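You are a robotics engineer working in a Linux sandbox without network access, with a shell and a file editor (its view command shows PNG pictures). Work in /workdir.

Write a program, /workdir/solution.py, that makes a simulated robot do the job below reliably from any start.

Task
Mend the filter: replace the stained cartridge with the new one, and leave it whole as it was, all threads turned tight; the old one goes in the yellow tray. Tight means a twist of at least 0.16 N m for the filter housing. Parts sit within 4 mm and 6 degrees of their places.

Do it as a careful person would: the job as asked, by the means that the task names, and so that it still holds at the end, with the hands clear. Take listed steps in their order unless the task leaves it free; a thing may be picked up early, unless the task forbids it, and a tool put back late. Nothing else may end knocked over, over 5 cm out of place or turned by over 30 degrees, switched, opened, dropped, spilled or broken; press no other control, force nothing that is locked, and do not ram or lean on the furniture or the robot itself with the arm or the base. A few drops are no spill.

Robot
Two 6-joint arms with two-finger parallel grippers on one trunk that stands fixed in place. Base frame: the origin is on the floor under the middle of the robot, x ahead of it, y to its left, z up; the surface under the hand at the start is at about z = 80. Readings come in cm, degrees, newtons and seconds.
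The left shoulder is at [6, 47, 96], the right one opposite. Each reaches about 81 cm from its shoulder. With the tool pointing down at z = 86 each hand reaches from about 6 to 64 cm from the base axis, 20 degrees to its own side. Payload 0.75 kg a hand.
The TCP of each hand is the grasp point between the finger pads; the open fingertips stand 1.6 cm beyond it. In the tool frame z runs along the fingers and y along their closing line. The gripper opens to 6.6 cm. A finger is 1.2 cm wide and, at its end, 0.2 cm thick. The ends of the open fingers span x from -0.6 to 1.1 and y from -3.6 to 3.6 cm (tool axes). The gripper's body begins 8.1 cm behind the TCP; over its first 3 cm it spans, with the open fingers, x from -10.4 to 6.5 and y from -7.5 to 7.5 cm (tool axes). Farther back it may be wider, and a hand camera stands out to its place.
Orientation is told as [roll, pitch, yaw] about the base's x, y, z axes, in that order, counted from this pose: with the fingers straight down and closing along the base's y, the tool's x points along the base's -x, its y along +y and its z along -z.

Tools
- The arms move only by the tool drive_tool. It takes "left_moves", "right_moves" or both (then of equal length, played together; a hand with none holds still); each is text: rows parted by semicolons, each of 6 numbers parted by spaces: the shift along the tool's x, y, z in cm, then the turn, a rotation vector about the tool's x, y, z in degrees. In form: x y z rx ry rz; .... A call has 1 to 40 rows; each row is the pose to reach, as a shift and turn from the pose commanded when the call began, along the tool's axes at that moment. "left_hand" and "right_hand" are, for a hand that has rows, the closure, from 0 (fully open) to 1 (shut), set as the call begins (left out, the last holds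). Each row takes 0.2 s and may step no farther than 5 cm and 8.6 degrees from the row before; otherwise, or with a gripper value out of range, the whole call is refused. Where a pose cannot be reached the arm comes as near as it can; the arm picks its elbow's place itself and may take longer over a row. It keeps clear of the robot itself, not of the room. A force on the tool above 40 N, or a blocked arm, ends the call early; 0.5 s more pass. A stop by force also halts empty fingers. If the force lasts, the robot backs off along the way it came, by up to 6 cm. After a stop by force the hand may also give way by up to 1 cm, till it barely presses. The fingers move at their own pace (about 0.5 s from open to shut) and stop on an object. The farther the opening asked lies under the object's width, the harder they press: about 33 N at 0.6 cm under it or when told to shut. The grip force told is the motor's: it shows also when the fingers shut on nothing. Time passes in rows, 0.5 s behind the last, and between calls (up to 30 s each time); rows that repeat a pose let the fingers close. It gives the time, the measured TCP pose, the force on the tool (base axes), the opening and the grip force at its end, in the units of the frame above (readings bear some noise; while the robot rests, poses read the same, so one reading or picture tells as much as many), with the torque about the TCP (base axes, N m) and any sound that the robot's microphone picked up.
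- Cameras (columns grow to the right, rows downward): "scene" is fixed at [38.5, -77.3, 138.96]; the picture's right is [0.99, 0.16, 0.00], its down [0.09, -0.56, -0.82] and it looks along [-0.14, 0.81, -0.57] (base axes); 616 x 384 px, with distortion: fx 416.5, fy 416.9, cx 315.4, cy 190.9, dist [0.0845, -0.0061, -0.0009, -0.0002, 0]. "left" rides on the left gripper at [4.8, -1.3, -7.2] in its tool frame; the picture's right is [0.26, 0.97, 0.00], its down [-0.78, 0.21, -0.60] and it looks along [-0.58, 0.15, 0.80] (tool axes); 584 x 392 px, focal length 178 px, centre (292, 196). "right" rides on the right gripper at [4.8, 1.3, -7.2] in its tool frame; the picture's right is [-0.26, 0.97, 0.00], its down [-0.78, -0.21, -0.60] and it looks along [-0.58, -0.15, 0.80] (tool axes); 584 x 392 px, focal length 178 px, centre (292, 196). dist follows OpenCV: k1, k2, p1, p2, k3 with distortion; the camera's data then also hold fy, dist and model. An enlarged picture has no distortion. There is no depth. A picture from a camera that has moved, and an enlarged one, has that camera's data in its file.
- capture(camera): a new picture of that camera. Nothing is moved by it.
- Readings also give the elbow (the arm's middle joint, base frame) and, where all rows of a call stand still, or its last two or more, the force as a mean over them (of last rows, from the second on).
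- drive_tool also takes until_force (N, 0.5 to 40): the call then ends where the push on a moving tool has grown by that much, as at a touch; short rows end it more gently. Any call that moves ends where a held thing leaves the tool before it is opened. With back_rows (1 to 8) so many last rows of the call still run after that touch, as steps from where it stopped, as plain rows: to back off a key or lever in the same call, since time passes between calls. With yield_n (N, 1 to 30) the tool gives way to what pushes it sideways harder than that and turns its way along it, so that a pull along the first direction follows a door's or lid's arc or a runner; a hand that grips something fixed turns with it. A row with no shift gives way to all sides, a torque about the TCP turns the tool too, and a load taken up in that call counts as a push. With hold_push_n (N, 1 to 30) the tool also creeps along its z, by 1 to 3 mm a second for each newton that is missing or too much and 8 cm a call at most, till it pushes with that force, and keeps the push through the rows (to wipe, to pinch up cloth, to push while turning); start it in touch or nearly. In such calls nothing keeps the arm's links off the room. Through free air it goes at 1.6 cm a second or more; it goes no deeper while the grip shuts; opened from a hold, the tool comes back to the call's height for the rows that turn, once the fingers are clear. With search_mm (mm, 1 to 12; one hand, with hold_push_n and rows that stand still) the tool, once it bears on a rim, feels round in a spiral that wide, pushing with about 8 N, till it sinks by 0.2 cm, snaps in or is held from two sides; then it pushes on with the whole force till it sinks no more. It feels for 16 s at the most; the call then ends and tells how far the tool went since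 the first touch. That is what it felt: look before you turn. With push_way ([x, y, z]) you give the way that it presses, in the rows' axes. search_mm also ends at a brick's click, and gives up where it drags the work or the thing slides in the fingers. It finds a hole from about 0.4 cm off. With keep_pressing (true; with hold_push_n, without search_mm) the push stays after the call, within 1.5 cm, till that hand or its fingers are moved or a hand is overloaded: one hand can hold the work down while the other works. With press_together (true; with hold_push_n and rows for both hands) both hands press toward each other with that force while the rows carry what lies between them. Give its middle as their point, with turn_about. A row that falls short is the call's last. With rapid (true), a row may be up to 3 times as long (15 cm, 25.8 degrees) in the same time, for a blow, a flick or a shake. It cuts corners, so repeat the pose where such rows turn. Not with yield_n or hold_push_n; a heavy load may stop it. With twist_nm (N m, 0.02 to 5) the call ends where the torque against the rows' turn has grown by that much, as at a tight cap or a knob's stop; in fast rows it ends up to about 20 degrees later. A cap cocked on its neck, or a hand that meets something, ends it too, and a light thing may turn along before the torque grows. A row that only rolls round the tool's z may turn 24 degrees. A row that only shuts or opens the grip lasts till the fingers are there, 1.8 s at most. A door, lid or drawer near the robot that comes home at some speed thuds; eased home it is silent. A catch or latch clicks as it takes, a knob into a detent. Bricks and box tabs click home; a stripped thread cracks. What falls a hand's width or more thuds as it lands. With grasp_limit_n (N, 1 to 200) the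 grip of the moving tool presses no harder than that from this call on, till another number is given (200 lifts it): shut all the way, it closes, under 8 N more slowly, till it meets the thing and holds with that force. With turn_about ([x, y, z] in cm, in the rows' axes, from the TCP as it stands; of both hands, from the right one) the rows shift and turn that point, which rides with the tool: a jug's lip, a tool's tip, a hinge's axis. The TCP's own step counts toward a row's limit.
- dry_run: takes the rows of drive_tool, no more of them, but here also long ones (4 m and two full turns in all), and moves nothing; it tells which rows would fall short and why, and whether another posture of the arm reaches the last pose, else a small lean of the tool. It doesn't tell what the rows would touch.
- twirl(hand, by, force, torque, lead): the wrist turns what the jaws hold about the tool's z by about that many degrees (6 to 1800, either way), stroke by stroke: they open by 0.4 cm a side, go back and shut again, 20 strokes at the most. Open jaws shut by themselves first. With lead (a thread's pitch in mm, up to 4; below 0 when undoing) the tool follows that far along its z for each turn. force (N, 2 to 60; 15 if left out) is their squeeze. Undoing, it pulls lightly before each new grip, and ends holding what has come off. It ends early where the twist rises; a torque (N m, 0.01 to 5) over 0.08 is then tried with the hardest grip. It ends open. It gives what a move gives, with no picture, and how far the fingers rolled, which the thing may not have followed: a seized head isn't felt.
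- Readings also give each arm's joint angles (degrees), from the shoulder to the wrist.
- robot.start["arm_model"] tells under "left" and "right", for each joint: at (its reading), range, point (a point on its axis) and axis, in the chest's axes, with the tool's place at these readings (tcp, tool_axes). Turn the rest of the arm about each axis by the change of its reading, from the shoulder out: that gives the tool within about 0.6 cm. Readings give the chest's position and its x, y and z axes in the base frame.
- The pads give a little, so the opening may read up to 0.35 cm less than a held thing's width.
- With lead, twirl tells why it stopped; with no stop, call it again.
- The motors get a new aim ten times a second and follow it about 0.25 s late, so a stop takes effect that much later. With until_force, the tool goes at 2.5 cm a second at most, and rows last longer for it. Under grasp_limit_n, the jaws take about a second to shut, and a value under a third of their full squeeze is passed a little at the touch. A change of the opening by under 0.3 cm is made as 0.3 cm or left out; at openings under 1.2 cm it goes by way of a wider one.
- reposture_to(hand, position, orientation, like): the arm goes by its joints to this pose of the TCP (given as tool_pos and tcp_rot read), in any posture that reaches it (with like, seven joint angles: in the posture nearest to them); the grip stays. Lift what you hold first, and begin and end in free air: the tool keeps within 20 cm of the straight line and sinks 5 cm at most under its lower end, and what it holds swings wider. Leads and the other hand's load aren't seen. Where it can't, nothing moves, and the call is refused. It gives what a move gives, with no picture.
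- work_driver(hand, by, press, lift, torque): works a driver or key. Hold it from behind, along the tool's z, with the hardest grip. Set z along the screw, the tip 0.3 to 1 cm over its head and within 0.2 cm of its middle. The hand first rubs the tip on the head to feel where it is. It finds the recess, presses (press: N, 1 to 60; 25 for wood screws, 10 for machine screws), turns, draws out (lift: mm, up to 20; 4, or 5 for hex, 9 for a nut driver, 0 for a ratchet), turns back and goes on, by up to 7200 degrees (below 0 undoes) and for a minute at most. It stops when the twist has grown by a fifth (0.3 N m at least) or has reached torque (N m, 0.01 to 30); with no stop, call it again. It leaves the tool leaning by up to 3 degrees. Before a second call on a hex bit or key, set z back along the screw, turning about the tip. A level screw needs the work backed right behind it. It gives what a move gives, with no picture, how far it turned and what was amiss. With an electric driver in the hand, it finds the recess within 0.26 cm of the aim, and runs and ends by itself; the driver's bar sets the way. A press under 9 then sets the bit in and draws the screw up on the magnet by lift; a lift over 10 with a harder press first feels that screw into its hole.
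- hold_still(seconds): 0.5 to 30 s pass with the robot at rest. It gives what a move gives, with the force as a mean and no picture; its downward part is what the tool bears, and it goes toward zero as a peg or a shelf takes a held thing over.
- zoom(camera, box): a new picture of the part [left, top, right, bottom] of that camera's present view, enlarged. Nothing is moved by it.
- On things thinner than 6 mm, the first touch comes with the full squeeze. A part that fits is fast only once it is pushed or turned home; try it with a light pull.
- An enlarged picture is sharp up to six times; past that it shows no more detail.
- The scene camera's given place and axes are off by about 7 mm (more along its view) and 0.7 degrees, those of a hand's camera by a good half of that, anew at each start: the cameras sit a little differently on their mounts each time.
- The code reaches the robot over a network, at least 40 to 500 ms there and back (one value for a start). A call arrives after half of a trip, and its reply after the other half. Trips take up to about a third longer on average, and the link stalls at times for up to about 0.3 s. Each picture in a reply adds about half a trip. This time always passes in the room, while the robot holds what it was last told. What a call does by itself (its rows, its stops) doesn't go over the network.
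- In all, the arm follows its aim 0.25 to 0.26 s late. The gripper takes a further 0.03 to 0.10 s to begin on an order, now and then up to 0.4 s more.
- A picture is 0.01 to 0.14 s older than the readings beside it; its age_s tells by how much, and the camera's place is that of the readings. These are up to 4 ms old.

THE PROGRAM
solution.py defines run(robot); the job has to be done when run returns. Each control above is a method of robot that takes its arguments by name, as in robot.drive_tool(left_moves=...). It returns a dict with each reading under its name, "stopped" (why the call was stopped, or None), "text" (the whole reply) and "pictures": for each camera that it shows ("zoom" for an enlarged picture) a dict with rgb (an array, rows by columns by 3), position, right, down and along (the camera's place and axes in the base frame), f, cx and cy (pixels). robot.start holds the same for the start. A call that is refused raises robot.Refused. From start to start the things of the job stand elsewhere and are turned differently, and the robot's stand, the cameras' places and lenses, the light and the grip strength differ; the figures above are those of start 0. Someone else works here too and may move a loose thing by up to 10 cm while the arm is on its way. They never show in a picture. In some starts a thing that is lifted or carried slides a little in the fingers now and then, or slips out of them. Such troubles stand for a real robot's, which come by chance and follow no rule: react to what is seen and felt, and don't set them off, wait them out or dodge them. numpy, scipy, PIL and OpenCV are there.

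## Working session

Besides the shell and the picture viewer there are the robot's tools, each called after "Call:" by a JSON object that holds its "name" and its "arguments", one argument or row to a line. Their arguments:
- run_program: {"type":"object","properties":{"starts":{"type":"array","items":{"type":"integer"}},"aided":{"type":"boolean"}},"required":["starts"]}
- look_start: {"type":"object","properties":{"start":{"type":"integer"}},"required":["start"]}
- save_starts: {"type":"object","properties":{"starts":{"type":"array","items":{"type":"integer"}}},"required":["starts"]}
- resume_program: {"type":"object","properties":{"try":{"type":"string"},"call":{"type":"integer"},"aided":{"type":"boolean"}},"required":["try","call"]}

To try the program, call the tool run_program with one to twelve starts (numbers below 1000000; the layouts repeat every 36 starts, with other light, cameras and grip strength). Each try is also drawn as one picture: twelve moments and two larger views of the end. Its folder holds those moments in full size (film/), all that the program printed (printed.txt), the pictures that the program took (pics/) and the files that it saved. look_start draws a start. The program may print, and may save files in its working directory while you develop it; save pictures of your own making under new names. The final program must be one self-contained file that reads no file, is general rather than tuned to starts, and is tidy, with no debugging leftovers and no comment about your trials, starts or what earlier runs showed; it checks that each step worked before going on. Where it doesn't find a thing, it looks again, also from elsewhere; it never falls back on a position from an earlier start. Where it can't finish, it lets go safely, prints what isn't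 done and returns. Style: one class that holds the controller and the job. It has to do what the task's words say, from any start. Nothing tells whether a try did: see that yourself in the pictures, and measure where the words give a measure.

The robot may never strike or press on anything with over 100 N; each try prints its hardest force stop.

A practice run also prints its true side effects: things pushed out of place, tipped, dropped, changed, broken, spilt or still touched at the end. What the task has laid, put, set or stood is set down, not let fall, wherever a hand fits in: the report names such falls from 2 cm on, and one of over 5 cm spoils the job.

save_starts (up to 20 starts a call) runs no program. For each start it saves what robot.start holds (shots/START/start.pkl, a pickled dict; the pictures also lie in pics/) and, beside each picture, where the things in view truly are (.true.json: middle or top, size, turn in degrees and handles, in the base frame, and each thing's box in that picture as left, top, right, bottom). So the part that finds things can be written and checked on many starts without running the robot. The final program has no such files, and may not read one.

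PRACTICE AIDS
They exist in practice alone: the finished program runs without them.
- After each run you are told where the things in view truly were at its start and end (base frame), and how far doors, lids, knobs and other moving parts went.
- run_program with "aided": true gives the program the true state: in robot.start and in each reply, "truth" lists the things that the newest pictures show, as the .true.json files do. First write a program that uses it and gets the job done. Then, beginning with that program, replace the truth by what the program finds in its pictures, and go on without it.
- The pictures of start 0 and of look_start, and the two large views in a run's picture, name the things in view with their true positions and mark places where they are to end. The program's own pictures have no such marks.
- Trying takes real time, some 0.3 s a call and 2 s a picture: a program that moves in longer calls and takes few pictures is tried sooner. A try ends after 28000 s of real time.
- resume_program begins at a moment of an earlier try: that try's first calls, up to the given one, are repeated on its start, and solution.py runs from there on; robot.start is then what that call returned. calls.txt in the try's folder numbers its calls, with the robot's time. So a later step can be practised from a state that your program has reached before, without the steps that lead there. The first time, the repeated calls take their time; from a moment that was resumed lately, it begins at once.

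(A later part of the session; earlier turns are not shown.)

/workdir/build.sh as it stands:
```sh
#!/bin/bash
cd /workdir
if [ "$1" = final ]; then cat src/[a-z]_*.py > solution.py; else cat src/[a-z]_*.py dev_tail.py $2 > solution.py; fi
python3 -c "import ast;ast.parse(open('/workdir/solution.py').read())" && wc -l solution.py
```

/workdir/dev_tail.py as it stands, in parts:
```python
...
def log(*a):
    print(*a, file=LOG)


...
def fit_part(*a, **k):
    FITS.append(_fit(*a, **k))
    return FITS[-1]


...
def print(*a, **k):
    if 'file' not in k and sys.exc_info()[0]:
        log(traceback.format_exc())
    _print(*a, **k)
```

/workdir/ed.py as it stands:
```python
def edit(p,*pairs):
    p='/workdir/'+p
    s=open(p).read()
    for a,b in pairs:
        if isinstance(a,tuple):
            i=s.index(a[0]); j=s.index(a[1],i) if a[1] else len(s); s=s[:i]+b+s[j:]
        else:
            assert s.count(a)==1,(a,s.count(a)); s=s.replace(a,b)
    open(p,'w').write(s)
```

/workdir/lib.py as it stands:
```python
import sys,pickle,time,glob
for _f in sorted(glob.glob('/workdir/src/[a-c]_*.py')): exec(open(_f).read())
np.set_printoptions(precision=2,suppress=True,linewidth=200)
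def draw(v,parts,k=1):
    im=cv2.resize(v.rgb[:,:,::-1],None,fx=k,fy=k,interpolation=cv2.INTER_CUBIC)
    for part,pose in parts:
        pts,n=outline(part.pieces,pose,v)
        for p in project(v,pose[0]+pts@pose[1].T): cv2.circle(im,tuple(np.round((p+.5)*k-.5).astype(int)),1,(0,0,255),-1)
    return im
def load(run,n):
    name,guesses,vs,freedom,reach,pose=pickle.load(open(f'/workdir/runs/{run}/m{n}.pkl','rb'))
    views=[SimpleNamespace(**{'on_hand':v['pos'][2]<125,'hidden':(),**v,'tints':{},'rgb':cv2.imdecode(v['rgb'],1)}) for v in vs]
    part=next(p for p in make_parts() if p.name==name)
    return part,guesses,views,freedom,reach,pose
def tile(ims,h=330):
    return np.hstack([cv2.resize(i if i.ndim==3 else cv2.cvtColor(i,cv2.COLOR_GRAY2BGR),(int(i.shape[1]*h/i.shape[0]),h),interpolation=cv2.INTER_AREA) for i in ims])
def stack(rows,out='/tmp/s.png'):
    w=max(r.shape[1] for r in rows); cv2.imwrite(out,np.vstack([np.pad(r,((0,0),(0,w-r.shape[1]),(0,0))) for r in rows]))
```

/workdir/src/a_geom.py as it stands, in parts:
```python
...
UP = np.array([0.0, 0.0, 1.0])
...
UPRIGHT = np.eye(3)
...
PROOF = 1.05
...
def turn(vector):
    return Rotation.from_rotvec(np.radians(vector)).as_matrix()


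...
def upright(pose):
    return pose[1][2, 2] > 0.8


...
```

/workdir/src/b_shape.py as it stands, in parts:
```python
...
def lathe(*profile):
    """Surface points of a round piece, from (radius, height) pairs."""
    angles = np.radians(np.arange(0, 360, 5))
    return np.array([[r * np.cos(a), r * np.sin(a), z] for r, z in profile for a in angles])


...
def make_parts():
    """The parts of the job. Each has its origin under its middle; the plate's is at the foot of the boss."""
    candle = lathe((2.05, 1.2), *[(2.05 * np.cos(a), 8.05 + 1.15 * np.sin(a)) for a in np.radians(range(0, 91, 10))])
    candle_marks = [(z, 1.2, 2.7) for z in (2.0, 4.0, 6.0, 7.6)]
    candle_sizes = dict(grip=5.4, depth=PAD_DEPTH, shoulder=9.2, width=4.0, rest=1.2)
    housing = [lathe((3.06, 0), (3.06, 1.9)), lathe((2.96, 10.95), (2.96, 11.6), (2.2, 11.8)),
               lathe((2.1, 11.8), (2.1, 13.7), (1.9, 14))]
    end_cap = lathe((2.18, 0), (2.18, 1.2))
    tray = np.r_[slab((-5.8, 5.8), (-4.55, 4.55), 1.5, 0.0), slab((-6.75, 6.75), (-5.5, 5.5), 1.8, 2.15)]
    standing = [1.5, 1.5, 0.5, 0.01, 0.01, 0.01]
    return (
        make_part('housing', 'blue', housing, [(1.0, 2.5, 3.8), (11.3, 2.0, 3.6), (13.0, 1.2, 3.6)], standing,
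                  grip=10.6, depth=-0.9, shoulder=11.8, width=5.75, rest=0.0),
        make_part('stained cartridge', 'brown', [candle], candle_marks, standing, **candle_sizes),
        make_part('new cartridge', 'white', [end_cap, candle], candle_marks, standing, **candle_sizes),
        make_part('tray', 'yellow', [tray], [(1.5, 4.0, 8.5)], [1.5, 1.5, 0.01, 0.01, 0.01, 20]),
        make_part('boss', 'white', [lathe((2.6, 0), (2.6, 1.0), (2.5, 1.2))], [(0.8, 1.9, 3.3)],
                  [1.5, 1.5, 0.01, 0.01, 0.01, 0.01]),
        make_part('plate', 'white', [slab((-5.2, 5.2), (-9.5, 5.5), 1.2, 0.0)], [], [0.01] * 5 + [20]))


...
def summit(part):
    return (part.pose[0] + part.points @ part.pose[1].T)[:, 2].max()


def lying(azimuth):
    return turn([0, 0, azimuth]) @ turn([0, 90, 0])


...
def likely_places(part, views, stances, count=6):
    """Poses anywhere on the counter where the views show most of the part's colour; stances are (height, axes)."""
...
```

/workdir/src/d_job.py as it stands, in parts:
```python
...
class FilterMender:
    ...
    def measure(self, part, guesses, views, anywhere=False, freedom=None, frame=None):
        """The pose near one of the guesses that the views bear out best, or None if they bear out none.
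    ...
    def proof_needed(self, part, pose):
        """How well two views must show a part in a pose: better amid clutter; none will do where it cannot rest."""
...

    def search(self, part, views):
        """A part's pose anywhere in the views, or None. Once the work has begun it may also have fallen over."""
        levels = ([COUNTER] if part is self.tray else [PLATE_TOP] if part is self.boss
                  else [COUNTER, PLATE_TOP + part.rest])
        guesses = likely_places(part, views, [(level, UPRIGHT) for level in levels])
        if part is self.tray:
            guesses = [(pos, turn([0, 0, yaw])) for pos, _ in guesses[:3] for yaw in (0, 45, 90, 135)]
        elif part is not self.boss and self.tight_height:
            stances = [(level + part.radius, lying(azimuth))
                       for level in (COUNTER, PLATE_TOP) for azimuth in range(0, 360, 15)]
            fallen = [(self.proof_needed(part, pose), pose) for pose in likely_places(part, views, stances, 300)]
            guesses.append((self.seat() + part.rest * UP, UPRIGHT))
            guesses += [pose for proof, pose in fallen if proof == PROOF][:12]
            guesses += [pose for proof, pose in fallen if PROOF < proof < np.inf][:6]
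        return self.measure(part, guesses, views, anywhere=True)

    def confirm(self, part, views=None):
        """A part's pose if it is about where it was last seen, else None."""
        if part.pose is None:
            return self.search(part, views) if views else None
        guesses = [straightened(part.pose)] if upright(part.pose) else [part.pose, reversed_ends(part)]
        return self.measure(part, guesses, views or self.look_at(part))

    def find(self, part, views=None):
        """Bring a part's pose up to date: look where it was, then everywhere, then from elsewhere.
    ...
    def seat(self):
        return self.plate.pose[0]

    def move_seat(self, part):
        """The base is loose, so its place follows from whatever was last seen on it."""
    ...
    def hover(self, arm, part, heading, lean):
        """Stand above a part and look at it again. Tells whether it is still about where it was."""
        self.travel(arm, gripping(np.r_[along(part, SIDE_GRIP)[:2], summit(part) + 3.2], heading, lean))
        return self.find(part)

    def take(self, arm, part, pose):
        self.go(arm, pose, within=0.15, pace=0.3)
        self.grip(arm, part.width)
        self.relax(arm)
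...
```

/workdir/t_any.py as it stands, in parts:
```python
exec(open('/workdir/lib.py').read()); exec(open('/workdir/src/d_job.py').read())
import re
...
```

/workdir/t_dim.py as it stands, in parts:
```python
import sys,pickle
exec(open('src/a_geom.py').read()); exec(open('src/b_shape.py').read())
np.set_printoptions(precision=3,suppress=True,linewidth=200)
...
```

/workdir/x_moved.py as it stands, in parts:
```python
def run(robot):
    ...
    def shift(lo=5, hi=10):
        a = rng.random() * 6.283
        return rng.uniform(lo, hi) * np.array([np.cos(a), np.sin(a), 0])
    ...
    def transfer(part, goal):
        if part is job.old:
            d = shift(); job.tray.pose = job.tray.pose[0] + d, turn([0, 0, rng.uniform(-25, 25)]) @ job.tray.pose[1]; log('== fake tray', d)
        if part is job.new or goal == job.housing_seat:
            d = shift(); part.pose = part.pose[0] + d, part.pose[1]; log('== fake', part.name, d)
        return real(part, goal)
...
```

Call:
{"name": "run_program", "arguments": {
  "starts": [1,10,19,23],
  "aided": true
}}

```text
start 1: the program ran to its end; ended at 825 s after 547 calls; force stops 0; side effects: none; picture: runs/035_start1/film.png
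truly, at the start (base frame, cm): cartridge middle [34.3, 11.6, 84.6], turned -59.0 degrees; filter housing middle [36.5, -5.0, 90.0], turned -90.0 degrees; stained cartridge middle [36.5, -5.0, 88.8], turned -90.0 degrees; scrap top [35.0, -27.5, 80.4], turned -88.0 degrees; yellow tray middle [35.0, -27.5, 81.1], turned -88.0 degrees; mug middle [54.0, -36.0, 84.7], turned -120.0 degrees; water filter base middle [36.5, -8.8, 87.0], turned -90.0 degrees; rice cooker heat dial middle [59.3, -18.8, 85.2], turned to 210.0 degrees (shut 210.0, open 0.0); dial middle [55.0, 4.0, 84.8], turned to 0.0 degrees (shut 0.0, open 355.0); rice cooker lid middle [72.3, -20.2, 101.5], turned -96.0 degrees; ginger root middle [53.5, 12.0, 81.1], turned -10.0 degrees; kitchen timer middle [55.0, 4.0, 81.7], turned -100.0 degrees; small rice bowl middle [43.2, 34.0, 82.8], turned -100.0 degrees; small sauce bowl middle [54.5, -7.0, 82.5], turned -120.0 degrees; striped tea towel middle [36.1, -54.7, 80.1], its own corners [[24.8, -41.2, 80.1], [24.4, -67.0, 80.1], [46.6, -67.7, 80.3], [47.1, -42.0, 80.1]], 100% lying open; kettle lid middle [70.4, -51.6, 101.5], turned to -0.0 degrees (shut 0.0, open 82.0)
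truly, at the end (base frame, cm): cartridge middle [36.5, -4.9, 88.8], turned -67.0 degrees; filter housing middle [36.5, -5.0, 90.0], turned -9.0 degrees; stained cartridge middle [34.9, -27.7, 85.0], turned -112.0 degrees; scrap top [35.0, -27.5, 80.4], turned -88.0 degrees; yellow tray middle [35.0, -27.5, 81.1], turned -88.0 degrees; water filter base middle [36.5, -8.8, 87.0], turned -90.0 degrees; small rice bowl middle [43.2, 34.0, 82.8], turned -100.0 degrees; dial middle [55.0, 4.0, 84.8], turned to 0.0 degrees (shut 0.0, open 355.0); ginger root middle [53.5, 12.0, 81.1], turned -10.0 degrees; kitchen timer middle [55.0, 4.0, 81.7], turned -100.0 degrees; mug middle [54.0, -36.0, 84.7], turned -120.0 degrees; induction plate heat dial middle [56.4, 29.0, 83.7], turned to 210.0 degrees (shut 210.0, open 0.0); rice cooker heat dial middle [59.3, -18.8, 85.2], turned to 210.0 degrees (shut 210.0, open 0.0); small sauce bowl middle [54.5, -7.0, 82.5], turned -120.0 degrees; pepper mill's head middle [65.0, 0.0, 94.7], turned to 0.0 degrees (shut 0.0, open 360.0); striped tea towel middle [36.1, -54.7, 80.1], its own corners [[24.8, -41.2, 80.1], [24.4, -67.0, 80.1], [46.6, -67.7, 80.3], [47.1, -42.0, 80.1]], 100% lying open
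truly, parts that move: rice cooker heat dial turns from 210 (shut) to 0 (open) degrees: 210 at the start, 210 to 210 on the way, 210 at the end; dial turns from 0 (shut) to 355 (open) degrees: 0 at the start, 0 to 0 on the way, 0 at the end; kettle lid turns from 0 (shut) to 82 (open) degrees: -0 at the start, -0 to -0 on the way, -0 at the end; induction plate heat dial turns from 210 (shut) to 0 (open) degrees: 210 at the start, 210 to 210 on the way, 210 at the end; pepper mill's head turns from 0 (shut) to 360 (open) degrees: 0 at the start, 0 to 0 on the way, 0 at the end; kettle switch turns from 0 (shut) to 14 (open) degrees: 0 at the start, 0 to 0 on the way, 0 at the end
The filter is mended.

start 10: the program ran to its end; ended at 1089 s after 544 calls; force stops 0; side effects: none; picture: runs/035_start10/film.png
truly, at the start (base frame, cm): cartridge middle [48.5, 11.3, 84.6], turned 83.0 degrees; filter housing middle [46.5, -5.0, 90.0], turned -90.0 degrees; stained cartridge middle [46.5, -5.0, 88.8], turned -90.0 degrees; scrap top [45.0, -27.5, 80.4], turned -88.0 degrees; yellow tray middle [45.0, -27.5, 81.1], turned -88.0 degrees; water filter base middle [46.5, -8.8, 87.0], turned -90.0 degrees; mug middle [64.0, -36.0, 84.7], turned -120.0 degrees; rice cooker heat dial middle [69.3, -18.8, 85.2], turned to 210.0 degrees (shut 210.0, open 0.0); small sauce bowl middle [64.5, -7.0, 82.5], turned -120.0 degrees; striped tea towel middle [46.1, -54.7, 80.1], its own corners [[34.8, -41.3, 80.1], [34.4, -67.0, 80.1], [56.6, -67.7, 80.3], [57.1, -42.0, 80.1]], 100% lying open; small rice bowl middle [53.2, 34.0, 82.8], turned -100.0 degrees; dial middle [65.0, 4.0, 84.8], turned to 0.0 degrees (shut 0.0, open 355.0)
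truly, at the end (base frame, cm): cartridge middle [46.6, -5.0, 88.8], turned 121.0 degrees; filter housing middle [46.5, -5.0, 90.0], turned -3.0 degrees; stained cartridge middle [45.3, -27.3, 85.0], turned -109.0 degrees; scrap top [45.0, -27.5, 80.4], turned -88.0 degrees; yellow tray middle [45.0, -27.5, 81.1], turned -88.0 degrees; water filter base middle [46.5, -8.8, 87.0], turned -90.0 degrees; small rice bowl middle [53.2, 34.0, 82.8], turned -100.0 degrees; dial middle [65.0, 4.0, 84.8], turned to 0.0 degrees (shut 0.0, open 355.0); ginger root middle [63.5, 12.0, 81.1], turned -10.0 degrees; kitchen timer middle [65.0, 4.0, 81.7], turned -100.0 degrees; small sauce bowl middle [64.5, -7.0, 82.5], turned -120.0 degrees; mug middle [64.0, -36.0, 84.7], turned -120.0 degrees; rice cooker heat dial middle [69.3, -18.8, 85.2], turned to 210.0 degrees (shut 210.0, open 0.0); induction plate heat dial middle [66.4, 29.0, 83.7], turned to 210.0 degrees (shut 210.0, open 0.0); pepper mill's head middle [75.0, 0.0, 94.7], turned to 0.0 degrees (shut 0.0, open 360.0); striped tea towel middle [46.1, -54.7, 80.1], its own corners [[34.8, -41.3, 80.1], [34.4, -67.0, 80.1], [56.6, -67.7, 80.3], [57.1, -42.0, 80.1]], 100% lying open
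truly, parts that move: rice cooker heat dial turns from 210 (shut) to 0 (open) degrees: 210 at the start, 210 to 210 on the way, 210 at the end; dial turns from 0 (shut) to 355 (open) degrees: 0 at the start, 0 to 0 on the way, 0 at the end; induction plate heat dial turns from 210 (shut) to 0 (open) degrees: 210 at the start, 210 to 210 on the way, 210 at the end; pepper mill's head turns from 0 (shut) to 360 (open) degrees: 0 at the start, 0 to 0 on the way, 0 at the end; kettle lid turns from 0 (shut) to 82 (open) degrees: -0 at the start, -0 to -0 on the way, -0 at the end; kettle switch turns from 0 (shut) to 14 (open) degrees: 0 at the start, 0 to 0 on the way, 0 at the end
The filter is mended.

start 19: the program ran to its end; ended at 531 s after 338 calls; force stops 0; side effects: none; picture: runs/035_start19/film.png
truly, at the start (base frame, cm): cartridge middle [42.3, 11.8, 84.6], turned -52.0 degrees; filter housing middle [36.5, 0.0, 90.0], turned -90.0 degrees; stained cartridge middle [36.5, 0.0, 88.8], turned -90.0 degrees; scrap top [35.0, -22.5, 80.4], turned -88.0 degrees; yellow tray middle [35.0, -22.5, 81.1], turned -88.0 degrees; water filter base middle [36.5, -3.8, 87.0], turned -90.0 degrees; dial middle [55.0, 9.0, 84.8], turned to 0.0 degrees (shut 0.0, open 355.0); kitchen timer middle [55.0, 9.0, 81.7], turned -100.0 degrees; ginger root middle [53.5, 17.0, 81.1], turned -10.0 degrees; rice cooker heat dial middle [59.3, -13.8, 85.2], turned to 210.0 degrees (shut 210.0, open 0.0); small sauce bowl middle [54.5, -2.0, 82.5], turned -120.0 degrees; pepper mill's head middle [65.0, 5.0, 94.7], turned to 0.0 degrees (shut 0.0, open 360.0); mug middle [54.0, -31.0, 84.7], turned -120.0 degrees; small rice bowl middle [43.2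, 39.0, 82.8], turned -100.0 degrees; pepper mill middle [65.0, 5.0, 86.1], turned -90.0 degrees; induction plate heat dial middle [56.4, 34.0, 83.7], turned to 210.0 degrees (shut 210.0, open 0.0)
truly, at the end (base frame, cm): cartridge middle [42.4, 11.6, 84.6], turned -52.0 degrees; filter housing middle [38.1, 23.6, 87.0], turned 10.0 degrees; stained cartridge middle [35.6, -22.5, 85.0], turned -122.0 degrees; scrap top [35.0, -22.5, 80.4], turned -88.0 degrees; yellow tray middle [35.0, -22.5, 81.1], turned -88.0 degrees; water filter base middle [36.4, -3.8, 87.0], turned -89.0 degrees; dial middle [55.0, 9.0, 84.8], turned to 0.0 degrees (shut 0.0, open 355.0); ginger root middle [53.5, 17.0, 81.1], turned -10.0 degrees; kitchen timer middle [55.0, 9.0, 81.7], turned -100.0 degrees; mug middle [54.0, -31.0, 84.7], turned -120.0 degrees; rice cooker heat dial middle [59.3, -13.8, 85.2], turned to 210.0 degrees (shut 210.0, open 0.0); small rice bowl middle [43.2, 39.0, 82.8], turned -100.0 degrees; small sauce bowl middle [54.5, -2.0, 82.5], turned -120.0 degrees; pepper mill's head middle [65.0, 5.0, 94.7], turned to 0.0 degrees (shut 0.0, open 360.0); induction plate heat dial middle [56.4, 34.0, 83.7], turned to 210.0 degrees (shut 210.0, open 0.0); pepper mill middle [65.0, 5.0, 86.1], turned -90.0 degrees
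truly, parts that move: dial turns from 0 (shut) to 355 (open) degrees: 0 at the start, 0 to 0 on the way, 0 at the end; rice cooker heat dial turns from 210 (shut) to 0 (open) degrees: 210 at the start, 210 to 210 on the way, 210 at the end; pepper mill's head turns from 0 (shut) to 360 (open) degrees: 0 at the start, 0 to 0 on the way, 0 at the end; induction plate heat dial turns from 210 (shut) to 0 (open) degrees: 210 at the start, 210 to 210 on the way, 210 at the end; kettle switch turns from 0 (shut) to 14 (open) degrees: 0 at the start, 0 to 0 on the way, 0 at the end
Stopped: the boss is nowhere to be seen. Not done: fit the new cartridge; put the housing back; screw the housing tight.

start 23: the program ran to its end; ended at 921 s after 601 calls; force stops 0; side effects: none; picture: runs/035_start23/film.png
truly, at the start (base frame, cm): cartridge middle [42.4, 30.3, 84.6], turned -21.0 degrees; filter housing middle [41.5, 5.0, 90.0], turned -90.0 degrees; stained cartridge middle [41.5, 5.0, 88.8], turned -90.0 degrees; scrap top [40.0, -17.5, 80.4], turned -88.0 degrees; yellow tray middle [40.0, -17.5, 81.1], turned -88.0 degrees; water filter base middle [41.5, 1.2, 87.0], turned -90.0 degrees; mug middle [59.0, -26.0, 84.7], turned -120.0 degrees; rice cooker heat dial middle [64.3, -8.8, 85.2], turned to 210.0 degrees (shut 210.0, open 0.0); small sauce bowl middle [59.5, 3.0, 82.5], turned -120.0 degrees; dial middle [60.0, 14.0, 84.8], turned to 0.0 degrees (shut 0.0, open 355.0); striped tea towel middle [41.1, -44.7, 80.1], its own corners [[29.8, -31.2, 80.1], [29.4, -57.0, 80.1], [51.6, -57.7, 80.3], [52.1, -31.9, 80.1]], 100% lying open; ginger root middle [58.5, 22.0, 81.1], turned -10.0 degrees; small rice bowl middle [48.2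, 44.0, 82.8], turned -100.0 degrees; kitchen timer middle [60.0, 14.0, 81.7], turned -100.0 degrees; pepper mill's head middle [70.0, 10.0, 94.7], turned to 0.0 degrees (shut 0.0, open 360.0); rice cooker lid middle [77.3, -10.1, 101.5], turned -96.0 degrees
truly, at the end (base frame, cm): cartridge middle [41.5, 5.0, 88.8], turned -75.0 degrees; filter housing middle [41.5, 5.0, 90.0], turned -161.0 degrees; stained cartridge middle [40.2, -17.5, 85.0], turned -124.0 degrees; scrap top [40.0, -17.5, 80.4], turned -88.0 degrees; yellow tray middle [40.0, -17.5, 81.1], turned -88.0 degrees; water filter base middle [41.5, 1.2, 87.0], turned -90.0 degrees; small rice bowl middle [48.2, 44.0, 82.8], turned -100.0 degrees; dial middle [60.0, 14.0, 84.8], turned to 0.0 degrees (shut 0.0, open 355.0); mug middle [59.0, -26.0, 84.7], turned -120.0 degrees; ginger root middle [58.5, 22.0, 81.1], turned -10.0 degrees; kitchen timer middle [60.0, 14.0, 81.7], turned -100.0 degrees; rice cooker heat dial middle [64.3, -8.8, 85.2], turned to 210.0 degrees (shut 210.0, open 0.0); small sauce bowl middle [59.5, 3.0, 82.5], turned -120.0 degrees; striped tea towel middle [41.1, -44.7, 80.1], its own corners [[29.8, -31.2, 80.1], [29.4, -57.0, 80.1], [51.6, -57.7, 80.3], [52.1, -31.9, 80.1]], 100% lying open; induction plate heat dial middle [61.4, 39.0, 83.7], turned to 210.0 degrees (shut 210.0, open 0.0); pepper mill's head middle [70.0, 10.0, 94.7], turned to 0.0 degrees (shut 0.0, open 360.0)
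truly, parts that move: rice cooker heat dial turns from 210 (shut) to 0 (open) degrees: 210 at the start, 210 to 210 on the way, 210 at the end; dial turns from 0 (shut) to 355 (open) degrees: 0 at the start, 0 to 0 on the way, 0 at the end; pepper mill's head turns from 0 (shut) to 360 (open) degrees: 0 at the start, 0 to 0 on the way, 0 at the end; induction plate heat dial turns from 210 (shut) to 0 (open) degrees: 210 at the start, 210 to 210 on the way, 210 at the end; kettle switch turns from 0 (shut) to 14 (open) degrees: 0 at the start, 0 to 0 on the way, 0 at the end; kettle lid turns from 0 (shut) to 82 (open) degrees: -0 at the start, -0 to -0 on the way, -0 at the end
The filter is mended.
```

```bash
cd /workdir; grep -n "fake\| m[0-9]\|STOP\|FAILED" runs/035_start19/log.txt | cut -c1-190 | tail -32; for s in 1 10 23; do echo == $s; grep  "fake\|NONE\|STOP\|FAILED\|boss\|plate" runs/035_start$s/log.txt | cut -c1-170; done; cat t_m.py
```

```text
77:[133 t256] m17 housing OK [36.21 -0.29 83.61] ax [ 0. -0.] [0.85 0.9  0.81] T [36.3, 0.0] z83.6 yaw-11.0 tilt0
83:[153 t286] m18 housing OK [36.32 -0.34 95.47] ax [-0.04 -0.14] [0.99 0.82 0.81] T [36.3, 0.0] z95.6 yaw-11.0 tilt0
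87:[158 t295] m19 housing OK [37.46 23.52 83.41] ax [ 0.17 -0.1 ] [0.88 0.9  0.84] T [37.7, 23.9] z83.5 yaw10.0 tilt0
90:[162 t298] m20 housing OK [37.56 23.52 81.15] ax [-0.07  0.01] [0.71 0.91 0.91] T [37.7, 23.9] z81.2 yaw10.0 tilt0
100:[174 t315] m21 housing OK [37.9  23.18 80.01] ax [-0.  0.] [0.82 0.91 0.91] T [38.1, 23.6] z80.0 yaw10.0 tilt0
101:== fake tray [-2.38 -5.29  0.  ]
109:[184 t328] m22 stained cartridge OK [36.19 -0.18 84.17] ax [-0. -0.] [0.77 0.75 1.  ] T [36.3, 0.0] z84.2 yaw-88.0 tilt0
115:[199 t349] m23 stained cartridge OK [36.12 -0.24 86.8 ] ax [-0.3  -2.38] [0.85 0.96 0.95] T [36.2, -0.1] z86.6 yaw-89.0 tilt1
120:[206 t361] m24 stained cartridge OK [ 32.9  -27.92  83.47] ax [0.11 0.16] [0.9 0.  1. ] T [32.9, -27.8] z83.4 yaw-96.0 tilt2
121:[206 t361] m25 tray NONE [ 34.14 -27.44  80.  ] ax [-0.  0.] [0.01 0.   0.02] T [35.0, -22.5] z80.0 yaw-88.0 tilt0
123:[209 t361] m26 tray NONE [ 32.89 -27.2   80.  ] ax [ 0. -0.] [0.05 0.17 0.  ] T [35.0, -22.5] z80.0 yaw-88.0 tilt0
126:[212 t361] m27 tray OK [ 35.26 -22.84  80.  ] ax [0. 0.] [0.56 0.88 0.29] T [35.0, -22.5] z80.0 yaw-88.0 tilt0
129:[216 t369] m28 stained cartridge OK [ 35.16 -23.04  83.48] ax [1.05 0.41] [0.82 0.9  0.94] T [35.2, -22.9] z83.4 yaw-122.0 tilt2
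130:[216 t369] m29 tray OK [ 35.2  -22.75  80.  ] ax [-0. -0.] [0.72 0.8  0.61] T [35.0, -22.5] z80.0 yaw-88.0 tilt0
133:[221 t373] m30 stained cartridge OK [ 35.14 -23.02  81.6 ] ax [0.42 0.28] [0.79 0.97 0.81] T [35.1, -22.8] z81.5 yaw-122.0 tilt1
143:[234 t390] m31 stained cartridge OK [ 35.56 -22.68  80.62] ax [-0. -0.] [0.87 0.8  0.89] T [35.6, -22.5] z80.4 yaw-122.0 tilt0
144:== fake new cartridge [-4.74 -6.11  0.  ]
152:[243 t402] m32 new cartridge NONE [37.35  4.98 79.38] ax [-0. -0.] [0.08 0.13 0.03] T [42.3, 11.8] z80.0 yaw-52.0 tilt0
155:[246 t402] m33 new cartridge OK [42.05 11.42 80.12] ax [ 0. -0.] [0.62 0.92 0.64] T [42.3, 11.8] z80.0 yaw-52.0 tilt0
161:[254 t421] m34 new cartridge OK [42.12 11.44 80.  ] ax [ 0. -0.] [0.82 0.95 0.72] T [42.3, 11.8] z80.0 yaw-52.0 tilt0
167:[265 t437] m35 new cartridge OK [41.84 11.64 84.61] ax [ 0.63 -0.88] [0.75 0.9  0.66] T [42.1, 11.9] z84.6 yaw-52.0 tilt1
168:== fake base [ 7.93 -0.87  0.  ]
172:[274 t450] m36 new cartridge OK [44.13 -1.06 88.6 ] ax [-0.28 -0.19] [0.81 0.87 0.77] T [44.2, -0.8] z88.6 yaw-129.0 tilt0
173:[274 t450] m37 boss NONE [44.18 -0.6  83.  ] ax [ 0. -0.] [0.14 0.06 0.19] T [36.4, -3.8] z80.0 yaw-89.0 tilt0
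174:[277 t450] m38 boss NONE [44.15 -0.71 83.  ] ax [-0. -0.] [0.09 0.   0.14] T [36.4, -3.8] z80.0 yaw-89.0 tilt0
177:[280 t450] m39 boss NONE [54.58  9.1  83.  ] ax [0. 0.] [0.27 0.27 0.23] T [36.4, -3.8] z80.0 yaw-89.0 tilt0
180:[285 t456] m40 boss NONE [44.2  -1.94 83.  ] ax [ 0. -0.] [0.09 0.01 0.  ] T [36.4, -3.8] z80.0 yaw-89.0 tilt0
183:[288 t456] m41 boss NONE [38.65  1.73 83.  ] ax [0. 0.] [0.28 0.28 0.42] T [36.4, -3.8] z80.0 yaw-89.0 tilt0
184:[291 t456] m42 boss NONE [44.16 -2.02 83.  ] ax [ 0. -0.] [0.12 0.01 0.  ] T [36.4, -3.8] z80.0 yaw-89.0 tilt0
187:[294 t456] m43 boss NONE [25.04 44.26 83.  ] ax [ 0. -0.] [0.36 0.   0.6 ] T [36.4, -3.8] z80.0 yaw-89.0 tilt0
190:[299 t465] m44 boss NONE [44.05 -2.01 83.  ] ax [-0. -0.] [0.09 0.01 0.06] T [36.4, -3.8] z80.0 yaw-89.0 tilt0
193:[302 t465] m45 boss NONE [ 78.63 -42.86  83.  ] ax [ 0. -0.] [0.   0.31 0.47] T [36.4, -3.8] z80.0 yaw-89.0 tilt0
== 1
== plate yaw 0.5 scene [-0.73 -0.42 -1.18]
== fake all [4.56 1.23 0.  ]
[37 t74] m5 housing NONE [40.02 -2.69 83.08] ax [0. 0.] [0.07 0.03 0.14] T [36.5, -5.0] z83.0 yaw-90.0 tilt0
[52 t84] m8 plate OK [36.15 -5.06 83.  ] ax [0. 0.] [0.35 0.59 0.56] T [36.5, -8.8] z80.0 yaw-90.0 tilt0
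== fake tray [-4.73  2.44  0.  ]
[189 t323] m25 tray NONE [ 29.99 -25.2   80.  ] ax [-0. -0.] [0.   0.03 0.  ] T [35.0, -27.5] z80.0 yaw-88.0 tilt0
[192 t323] m26 tray NONE [ 30.18 -25.05  80.  ] ax [0. 0.] [0.   0.03 0.  ] T [35.0, -27.5] z80.0 yaw-88.0 tilt0
== fake new cartridge [6.64 1.05 0.  ]
[224 t361] m32 new cartridge NONE [40.19 13.05 80.59] ax [0. 0.] [0.   0.09 0.05] T [34.3, 11.6] z80.0 yaw-59.0 tilt0
[227 t361] m33 new cartridge NONE [59.85 -6.29 81.03] ax [-56.52  -8.62] [0.39 0.27 0.38] T [34.3, 11.6] z80.0 yaw-59.0 tilt0
[233 t372] m34 new cartridge NONE [40.67 13.3  80.09] ax [ 0. -0.] [0.03 0.09 0.04] T [34.3, 11.6] z80.0 yaw-59.0 tilt0
== fake base [ 6.92 -1.68  0.  ]
[257 t403] m39 boss NONE [43.73 -6.52 83.  ] ax [-0. -0.] [0.02 0.05 0.23] T [36.5, -8.8] z80.0 yaw-90.0 tilt0
[260 t403] m40 boss NONE [43.08 -6.92 83.  ] ax [-0. -0.] [0.   0.01 0.15] T [36.5, -8.8] z80.0 yaw-90.0 tilt0
[263 t403] m41 boss OK [36.16 -5.   83.  ] ax [0. 0.] [0.96 0.71 0.64] T [36.5, -8.8] z80.0 yaw-90.0 tilt0
[266 t403] m42 plate OK [36.15 -5.   83.  ] ax [-0.  0.] [0.66 0.77 0.76] T [36.5, -8.8] z80.0 yaw-90.0 tilt0
[337 t500] m47 boss OK [36.2  -5.06 83.  ] ax [0. 0.] [1.   1.   0.47] T [36.5, -8.8] z80.0 yaw-90.0 tilt0
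== fake housing [-3.59  6.13  0.  ]
[374 t548] m50 housing NONE [ 44.55 -18.35  80.48] ax [-0. -0.] [0.   0.06 0.09] T [47.8, -24.6] z80.0 yaw-81.0 tilt0
[377 t548] m51 housing NONE [ 47.45 -24.52  80.03] ax [-0. -0.] [0.18 0.25 0.89] T [47.8, -24.6] z80.0 yaw-81.0 tilt0
[384 t562] m52 housing NONE [ 44.73 -19.3   79.64] ax [0. 0.] [0.06 0.1  0.05] T [47.8, -24.6] z80.0 yaw-81.0 tilt0
== fake base [-4.17  4.95  0.  ]
[410 t597] m57 new cartridge NONE [32.65 -0.5  84.42] ax [ 0. -0.] [0.   0.21 0.13] T [36.5, -5.0] z84.2 yaw-68.0 tilt0
[416 t597] m59 plate OK [35.74 -4.82 83.  ] ax [0. 0.] [0.32 0.67 0.59] T [36.5, -8.8] z80.0 yaw-90.0 tilt0
== 10
== plate yaw 0.2 scene [ 0.25  0.42 -0.29]
== fake all [-2.84 -8.12  0.  ]
[37 t91] m5 housing NONE [ 42.74 -12.96  82.86] ax [-0. -0.] [0.   0.07 0.02] T [46.5, -5.0] z83.0 yaw-90.0 tilt0
[49 t103] m8 plate OK [46.26 -5.2  83.  ] ax [-0.  0.] [0.67 0.61 0.5 ] T [46.5, -8.8] z80.0 yaw-90.0 tilt0
== fake tray [-7.12  6.02  0.  ]
[229 t479] m29 tray NONE [ 37.69 -21.6   80.  ] ax [0. 0.] [0.   0.   0.01] T [45.0, -27.5] z80.0 yaw-88.0 tilt0
[232 t479] m30 tray NONE [ 37.85 -21.56  80.  ] ax [-0.  0.] [0.   0.   0.01] T [45.0, -27.5] z80.0 yaw-88.0 tilt0
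== fake new cartridge [-4.89  3.13  0.  ]
[270 t552] m36 new cartridge NONE [42.95 14.01 80.14] ax [0. 0.] [0.14 0.17 0.05] T [48.5, 11.3] z80.0 yaw83.0 tilt0
== fake base [ 0.51 -3.65  0.  ]
[300 t608] m41 boss NONE [47.98 -7.59 83.  ] ax [ 0. -0.] [0.   0.19 0.13] T [46.5, -8.8] z80.0 yaw-90.0 tilt0
[303 t608] m42 boss NONE [47.48 -8.26 83.  ] ax [ 0. -0.] [0.   0.11 0.15] T [46.5, -8.8] z80.0 yaw-90.0 tilt0
[306 t608] m43 boss OK [46.22 -5.09 83.  ] ax [0. 0.] [0.51 0.96 0.46] T [46.5, -8.8] z80.0 yaw-90.0 tilt0
[309 t608] m44 plate OK [46.22 -5.09 83.  ] ax [-0.  0.] [0.71 0.55 0.7 ] T [46.5, -8.8] z80.0 yaw-90.0 tilt0
[318 t632] m46 boss OK [46.24 -5.14 83.  ] ax [0. 0.] [0.8  0.93 0.65] T [46.5, -8.8] z80.0 yaw-90.0 tilt0
== fake housing [-0.31  5.63  0.  ]
[349 t688] m49 housing NONE [ 56.49 -18.56  80.34] ax [-0. -0.] [0.02 0.11 0.04] T [58.3, -23.9] z80.0 yaw-40.0 tilt0
== fake base [-1.9  -4.43  0.  ]
[382 t745] m54 new cartridge NONE [43.25 -8.15 84.89] ax [0. 0.] [0.12 0.12 0.26] T [46.6, -5.0] z84.2 yaw121.0 tilt0
[388 t745] m56 plate OK [46.32 -5.23 83.  ] ax [-0.  0.] [0.7  0.66 0.54] T [46.5, -8.8] z80.0 yaw-90.0 tilt0
== 23
== plate yaw -0.4 scene [-0.88 -0.07 -0.78]
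== fake all [ 4.54 -0.72  0.  ]
[38 t75] m5 housing NONE [46.83  3.25 83.25] ax [-0.  0.] [0.03 0.04 0.13] T [41.5, 5.0] z83.0 yaw-90.0 tilt0
[50 t82] m8 plate OK [41.48  4.77 83.  ] ax [-0.  0.] [0.67 0.53 0.59] T [41.5, 1.2] z80.0 yaw-90.0 tilt0
== fake tray [-6.14  2.1   0.  ]
[201 t339] m25 tray NONE [ 33.86 -15.53  80.  ] ax [-0. -0.] [0. 0. 0.] T [40.0, -17.5] z80.0 yaw-88.0 tilt0
[204 t339] m26 tray NONE [ 33.86 -15.53  80.  ] ax [-0. -0.] [0. 0. 0.] T [40.0, -17.5] z80.0 yaw-88.0 tilt0
== fake new cartridge [-8.89 -0.06  0.  ]
[318 t498] m35 new cartridge NONE [33.81 29.79 79.81] ax [-0.  0.] [0.05 0.02 0.04] T [42.4, 30.3] z80.0 yaw-21.0 tilt0
== fake base [ 2.75 -1.28  0.  ]
[350 t545] m40 boss NONE [44.07  4.   83.  ] ax [0. 0.] [0.17 0.02 0.05] T [41.5, 1.2] z80.0 yaw-90.0 tilt0
[353 t545] m41 boss NONE [44.03  4.04 83.  ] ax [0. 0.] [0.12 0.   0.04] T [41.5, 1.2] z80.0 yaw-90.0 tilt0
[356 t545] m42 boss OK [41.51  4.82 83.  ] ax [0. 0.] [0.68 0.82 0.73] T [41.5, 1.2] z80.0 yaw-90.0 tilt0
[359 t545] m43 plate OK [41.51  4.82 83.  ] ax [-0.  0.] [0.72 0.56 0.78] T [41.5, 1.2] z80.0 yaw-90.0 tilt0
[364 t553] m45 boss OK [41.51  4.75 83.  ] ax [0. 0.] [0.66 1.   0.41] T [41.5, 1.2] z80.0 yaw-90.0 tilt0
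== fake housing [4.29 8.79 0.  ]
[399 t596] m48 housing NONE [54.28 23.9  80.46] ax [-0. -0.] [0.01 0.04 0.04] T [50.6, 15.7] z80.0 yaw19.0 tilt0
== fake base [3.92 2.03 0.  ]
[428 t632] m53 new cartridge NONE [45.68  5.96 84.13] ax [-0. -0.] [0.1  0.06 0.04] T [41.6, 5.0] z84.2 yaw-75.0 tilt0
[434 t632] m55 plate OK [41.5   4.81 83.  ] ax [-0.  0.] [0.74 0.53 0.65] T [41.5, 1.2] z80.0 yaw-90.0 tilt0
exec(open('/workdir/lib.py').read())
rows=[]
for a in sys.argv[1:]:
    run,n=a.split(':'); part,guesses,views,freedom,reach,pose=load(run,n)
    fits=[fit_part(part,g,views,freedom or (part.freedom if upright(g) else [1.5,1.5,.7,6,6,15]),reach) for g in guesses]; p,sh=max(fits,key=lambda f:sum(f[1]))
    print(a,part.name,p[0],np.degrees(p[1][:2,2]),np.round(sh,2))
    rows.append(tile([draw(v,[(part,p)]) for v in views[:3]]+[np.clip(tint(v,part.colour)*128+64,0,255).astype(np.uint8) for v in views[:2]],260))
stack(rows)
```

```bash
cd /workdir; cat lib.py; python3 t_m.py 035_start19:39 035_start19:41 035_start1:41 035_start1:47
```

```text
import sys,pickle,time,glob
for _f in sorted(glob.glob('/workdir/src/[a-c]_*.py')): exec(open(_f).read())
np.set_printoptions(precision=2,suppress=True,linewidth=200)
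def draw(v,parts,k=1):
    im=cv2.resize(v.rgb[:,:,::-1],None,fx=k,fy=k,interpolation=cv2.INTER_CUBIC)
    for part,pose in parts:
        pts,n=outline(part.pieces,pose,v)
        for p in project(v,pose[0]+pts@pose[1].T): cv2.circle(im,tuple(np.round((p+.5)*k-.5).astype(int)),1,(0,0,255),-1)
    return im
def load(run,n):
    name,guesses,vs,freedom,reach,pose=pickle.load(open(f'/workdir/runs/{run}/m{n}.pkl','rb'))
    views=[SimpleNamespace(**{'on_hand':v['pos'][2]<125,'hidden':(),**v,'tints':{},'rgb':cv2.imdecode(v['rgb'],1)}) for v in vs]
    part=next(p for p in make_parts() if p.name==name)
    return part,guesses,views,freedom,reach,pose
def tile(ims,h=330):
    return np.hstack([cv2.resize(i if i.ndim==3 else cv2.cvtColor(i,cv2.COLOR_GRAY2BGR),(int(i.shape[1]*h/i.shape[0]),h),interpolation=cv2.INTER_AREA) for i in ims])
def stack(rows,out='/tmp/s.png'):
    w=max(r.shape[1] for r in rows); cv2.imwrite(out,np.vstack([np.pad(r,((0,0),(0,w-r.shape[1]),(0,0))) for r in rows]))
035_start19:39 boss [54.58  9.1  83.  ] [0. 0.] [0.27 0.27 0.23]
035_start19:41 boss [38.65  1.73 83.  ] [0. 0.] [0.28 0.28 0.42]
035_start1:41 boss [36.16 -5.   83.  ] [0. 0.] [0.96 0.71 0.64]
035_start1:47 boss [36.2  -5.06 83.  ] [0. 0.] [1.   1.   0.47]
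```

View /tmp/s.png

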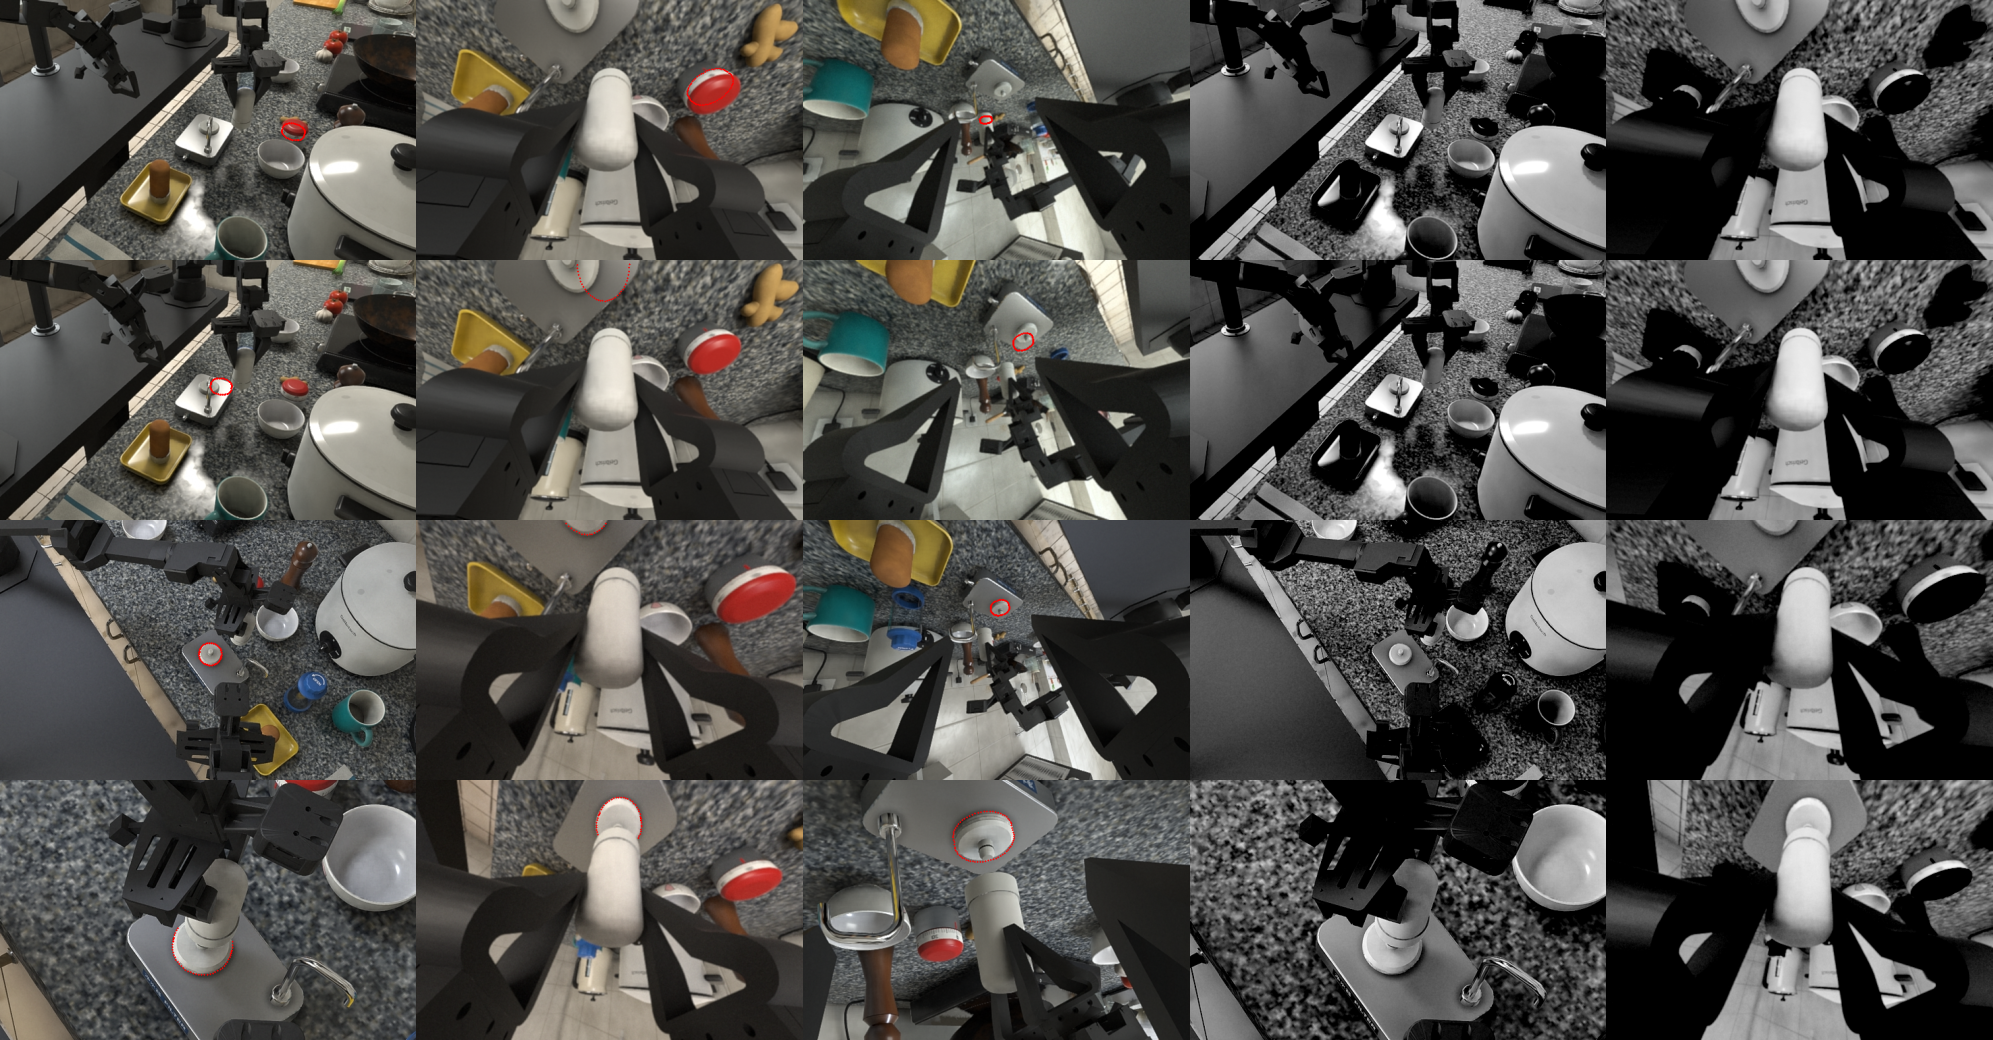

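```bash
cd /workdir; cat > t_grid.py <<'E'
exec(open('/workdir/lib.py').read())
for run,n,c,t in [('035_start19',39,(44.3,-1),(36.2,-.2)),('035_start19',41,(44.3,-1),(36.2,-.2)),('035_start19',43,(44.3,-1),(36.2,-.2)),('035_start19',45,(44.3,-1),(36.2,-.2)),('035_start1',41,(43.3,-6.6),(36.2,-5)),('035_start10',43,(47,-8.7),(46.2,-5.1)),('035_start23',42,(44.2,3.6),(41.5,4.8))]:
    part,guesses,views,freedom,reach,pose=load(run,n)
    for sp in (2.5,2.0):
        t0=time.time()
        g=np.arange(-10,10.1,sp)
        G=[(np.array([c[0]+x,c[1]+y,83.]),UPRIGHT) for x in g for y in g if np.hypot(x,y)<10.5]
        fits=sorted([fit_part(part,q,views,part.freedom,1.5) for q in G],key=lambda f:-sum(f[1]))
        good=[f for f in fits if np.linalg.norm(f[0][0][:2]-t)<.5]; bad=[f for f in fits if np.linalg.norm(f[0][0][:2]-t)>1]
        print(run,n,sp,len(G),'%.1fs'%(time.time()-t0),'good',len(good),good[0][1].round(2) if good else None,'bad',bad[0][0][0],bad[0][1].round(2))
E
python3 t_grid.py
```

```text
035_start19 39 2.5 57 1.4s good 2 [0.72 0.88 0.65] bad [55.87  0.23 83.  ] [0.19 0.57 0.64]
035_start19 39 2.0 89 2.2s good 3 [0.72 0.88 0.64] bad [55.87  0.23 83.  ] [0.19 0.57 0.64]
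035_start19 41 2.5 57 1.4s good 2 [0.72 0.94 0.66] bad [ 46.02 -11.75  83.  ] [0.15 1.   0.18]
035_start19 41 2.0 89 2.1s good 2 [0.72 0.94 0.66] bad [55.72  0.24 83.  ] [0.24 0.51 0.46]
035_start19 43 2.5 57 1.4s good 1 [0.72 0.85 0.46] bad [55.89  0.27 83.  ] [0.22 0.57 0.64]
035_start19 43 2.0 89 2.3s good 3 [0.69 0.88 0.61] bad [55.89  0.27 83.  ] [0.22 0.57 0.64]
035_start19 45 2.5 57 1.3s good 2 [0.72 0.85 0.42] bad [55.68  0.29 83.  ] [0.18 0.54 0.45]
035_start19 45 2.0 89 2.0s good 2 [0.72 0.85 0.42] bad [55.68  0.29 83.  ] [0.18 0.54 0.45]
035_start1 41 2.5 57 1.4s good 2 [0.96 0.71 0.64] bad [47.47 -3.41 83.  ] [0.31 0.3  0.35]
035_start1 41 2.0 89 2.3s good 4 [0.96 0.71 0.64] bad [47.53 -3.4  83.  ] [0.33 0.3  0.36]
035_start10 43 2.5 57 1.3s good 3 [0.52 0.96 0.46] bad [53.97 -6.72 83.  ] [0.41 0.22 0.27]
035_start10 43 2.0 89 2.1s good 4 [0.51 0.96 0.46] bad [53.96 -6.73 83.  ] [0.37 0.2  0.23]
035_start23 42 2.5 57 1.4s good 2 [0.7  0.82 0.73] bad [47.04 -5.56 83.  ] [0.11 0.68 0.3 ]
035_start23 42 2.0 89 2.3s good 4 [0.7  0.82 0.73] bad [46.67  2.8  83.  ] [0.36 0.24 0.26]
```

```bash
cd /workdir; cat > /tmp/e.py <<'E'
import sys; sys.path.insert(0,'/workdir')
from ed import edit
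edit('src/b_shape.py',
("""[lathe((2.6, 0), (2.6, 1.0), (2.5, 1.2))], [(0.8, 1.9, 3.3)],
                  [1.5, 1.5, 0.01, 0.01, 0.01, 0.01]),""","""[lathe((2.6, 0), (2.6, 1.0), (2.5, 1.2))], [], [1.5, 1.5] + [0.01] * 4),"""))
edit('src/d_job.py',
(("    def search(self","    def confirm("),'''    def search(self, part, views):
        """A part's pose anywhere in the views, or None. The boss hardly stands out, so all places near are tried."""
        if part is self.boss:
            guesses = [(self.seat() + [x, y, 0], UPRIGHT) for x, y in product(range(-12, 13, 2), repeat=2)]
        elif part is self.tray:
            places = likely_places(part, views, [(COUNTER, UPRIGHT)], 3)
            guesses = [(pos, turn([0, 0, yaw])) for pos, _ in places for yaw in (0, 45, 90, 135)]
        else:
            guesses = likely_places(part, views, [(COUNTER, UPRIGHT), (PLATE_TOP + part.rest, UPRIGHT)])
            if self.tight_height:
                guesses += self.fallen_places(part, views)
        return self.measure(part, guesses, views, anywhere=True)

    def fallen_places(self, part, views):
        """Where a part that slipped from the fingers may have come to rest: on its seat, or lying somewhere."""
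        stances = [(level + part.radius, lying(azimuth))
                   for level in (COUNTER, PLATE_TOP) for azimuth in range(0, 360, 15)]
        places = [(self.proof_needed(part, pose), pose) for pose in likely_places(part, views, stances, 300)]
        return [(self.seat() + part.rest * UP, UPRIGHT),
                *[pose for proof, pose in places if proof == PROOF][:12],
                *[pose for proof, pose in places if PROOF < proof < np.inf][:6]]

'''),
("""summit(part) + 3.2], heading, lean))
        return self.find(part)
""","""summit(part) + 3.2], heading, lean))
        stayed = self.find(part)
        if not stayed and upright(part.pose) and abs(part.pose[0][2] - PLATE_TOP - part.rest - 0.2) < 0.6:
            self.move_seat(part)
        return stayed
"""))
E
python3 /tmp/e.py; awk 'length>120{print FILENAME":"FNR": "$0}' src/*.py
python3 - <<'E'
import sys; sys.path.insert(0,'/workdir')
from ed import edit
edit('x_moved.py',("""        if part is job.old:
""","""        if part is job.old:
            d = shift(3, 8); log('== fake base+old', d); job.plate.pose = job.plate.pose[0] + d, job.plate.pose[1]; part.pose = part.pose[0] + d, UPRIGHT
"""))
E
./build.sh dev x_moved.py
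```

```text
1615 solution.py
```

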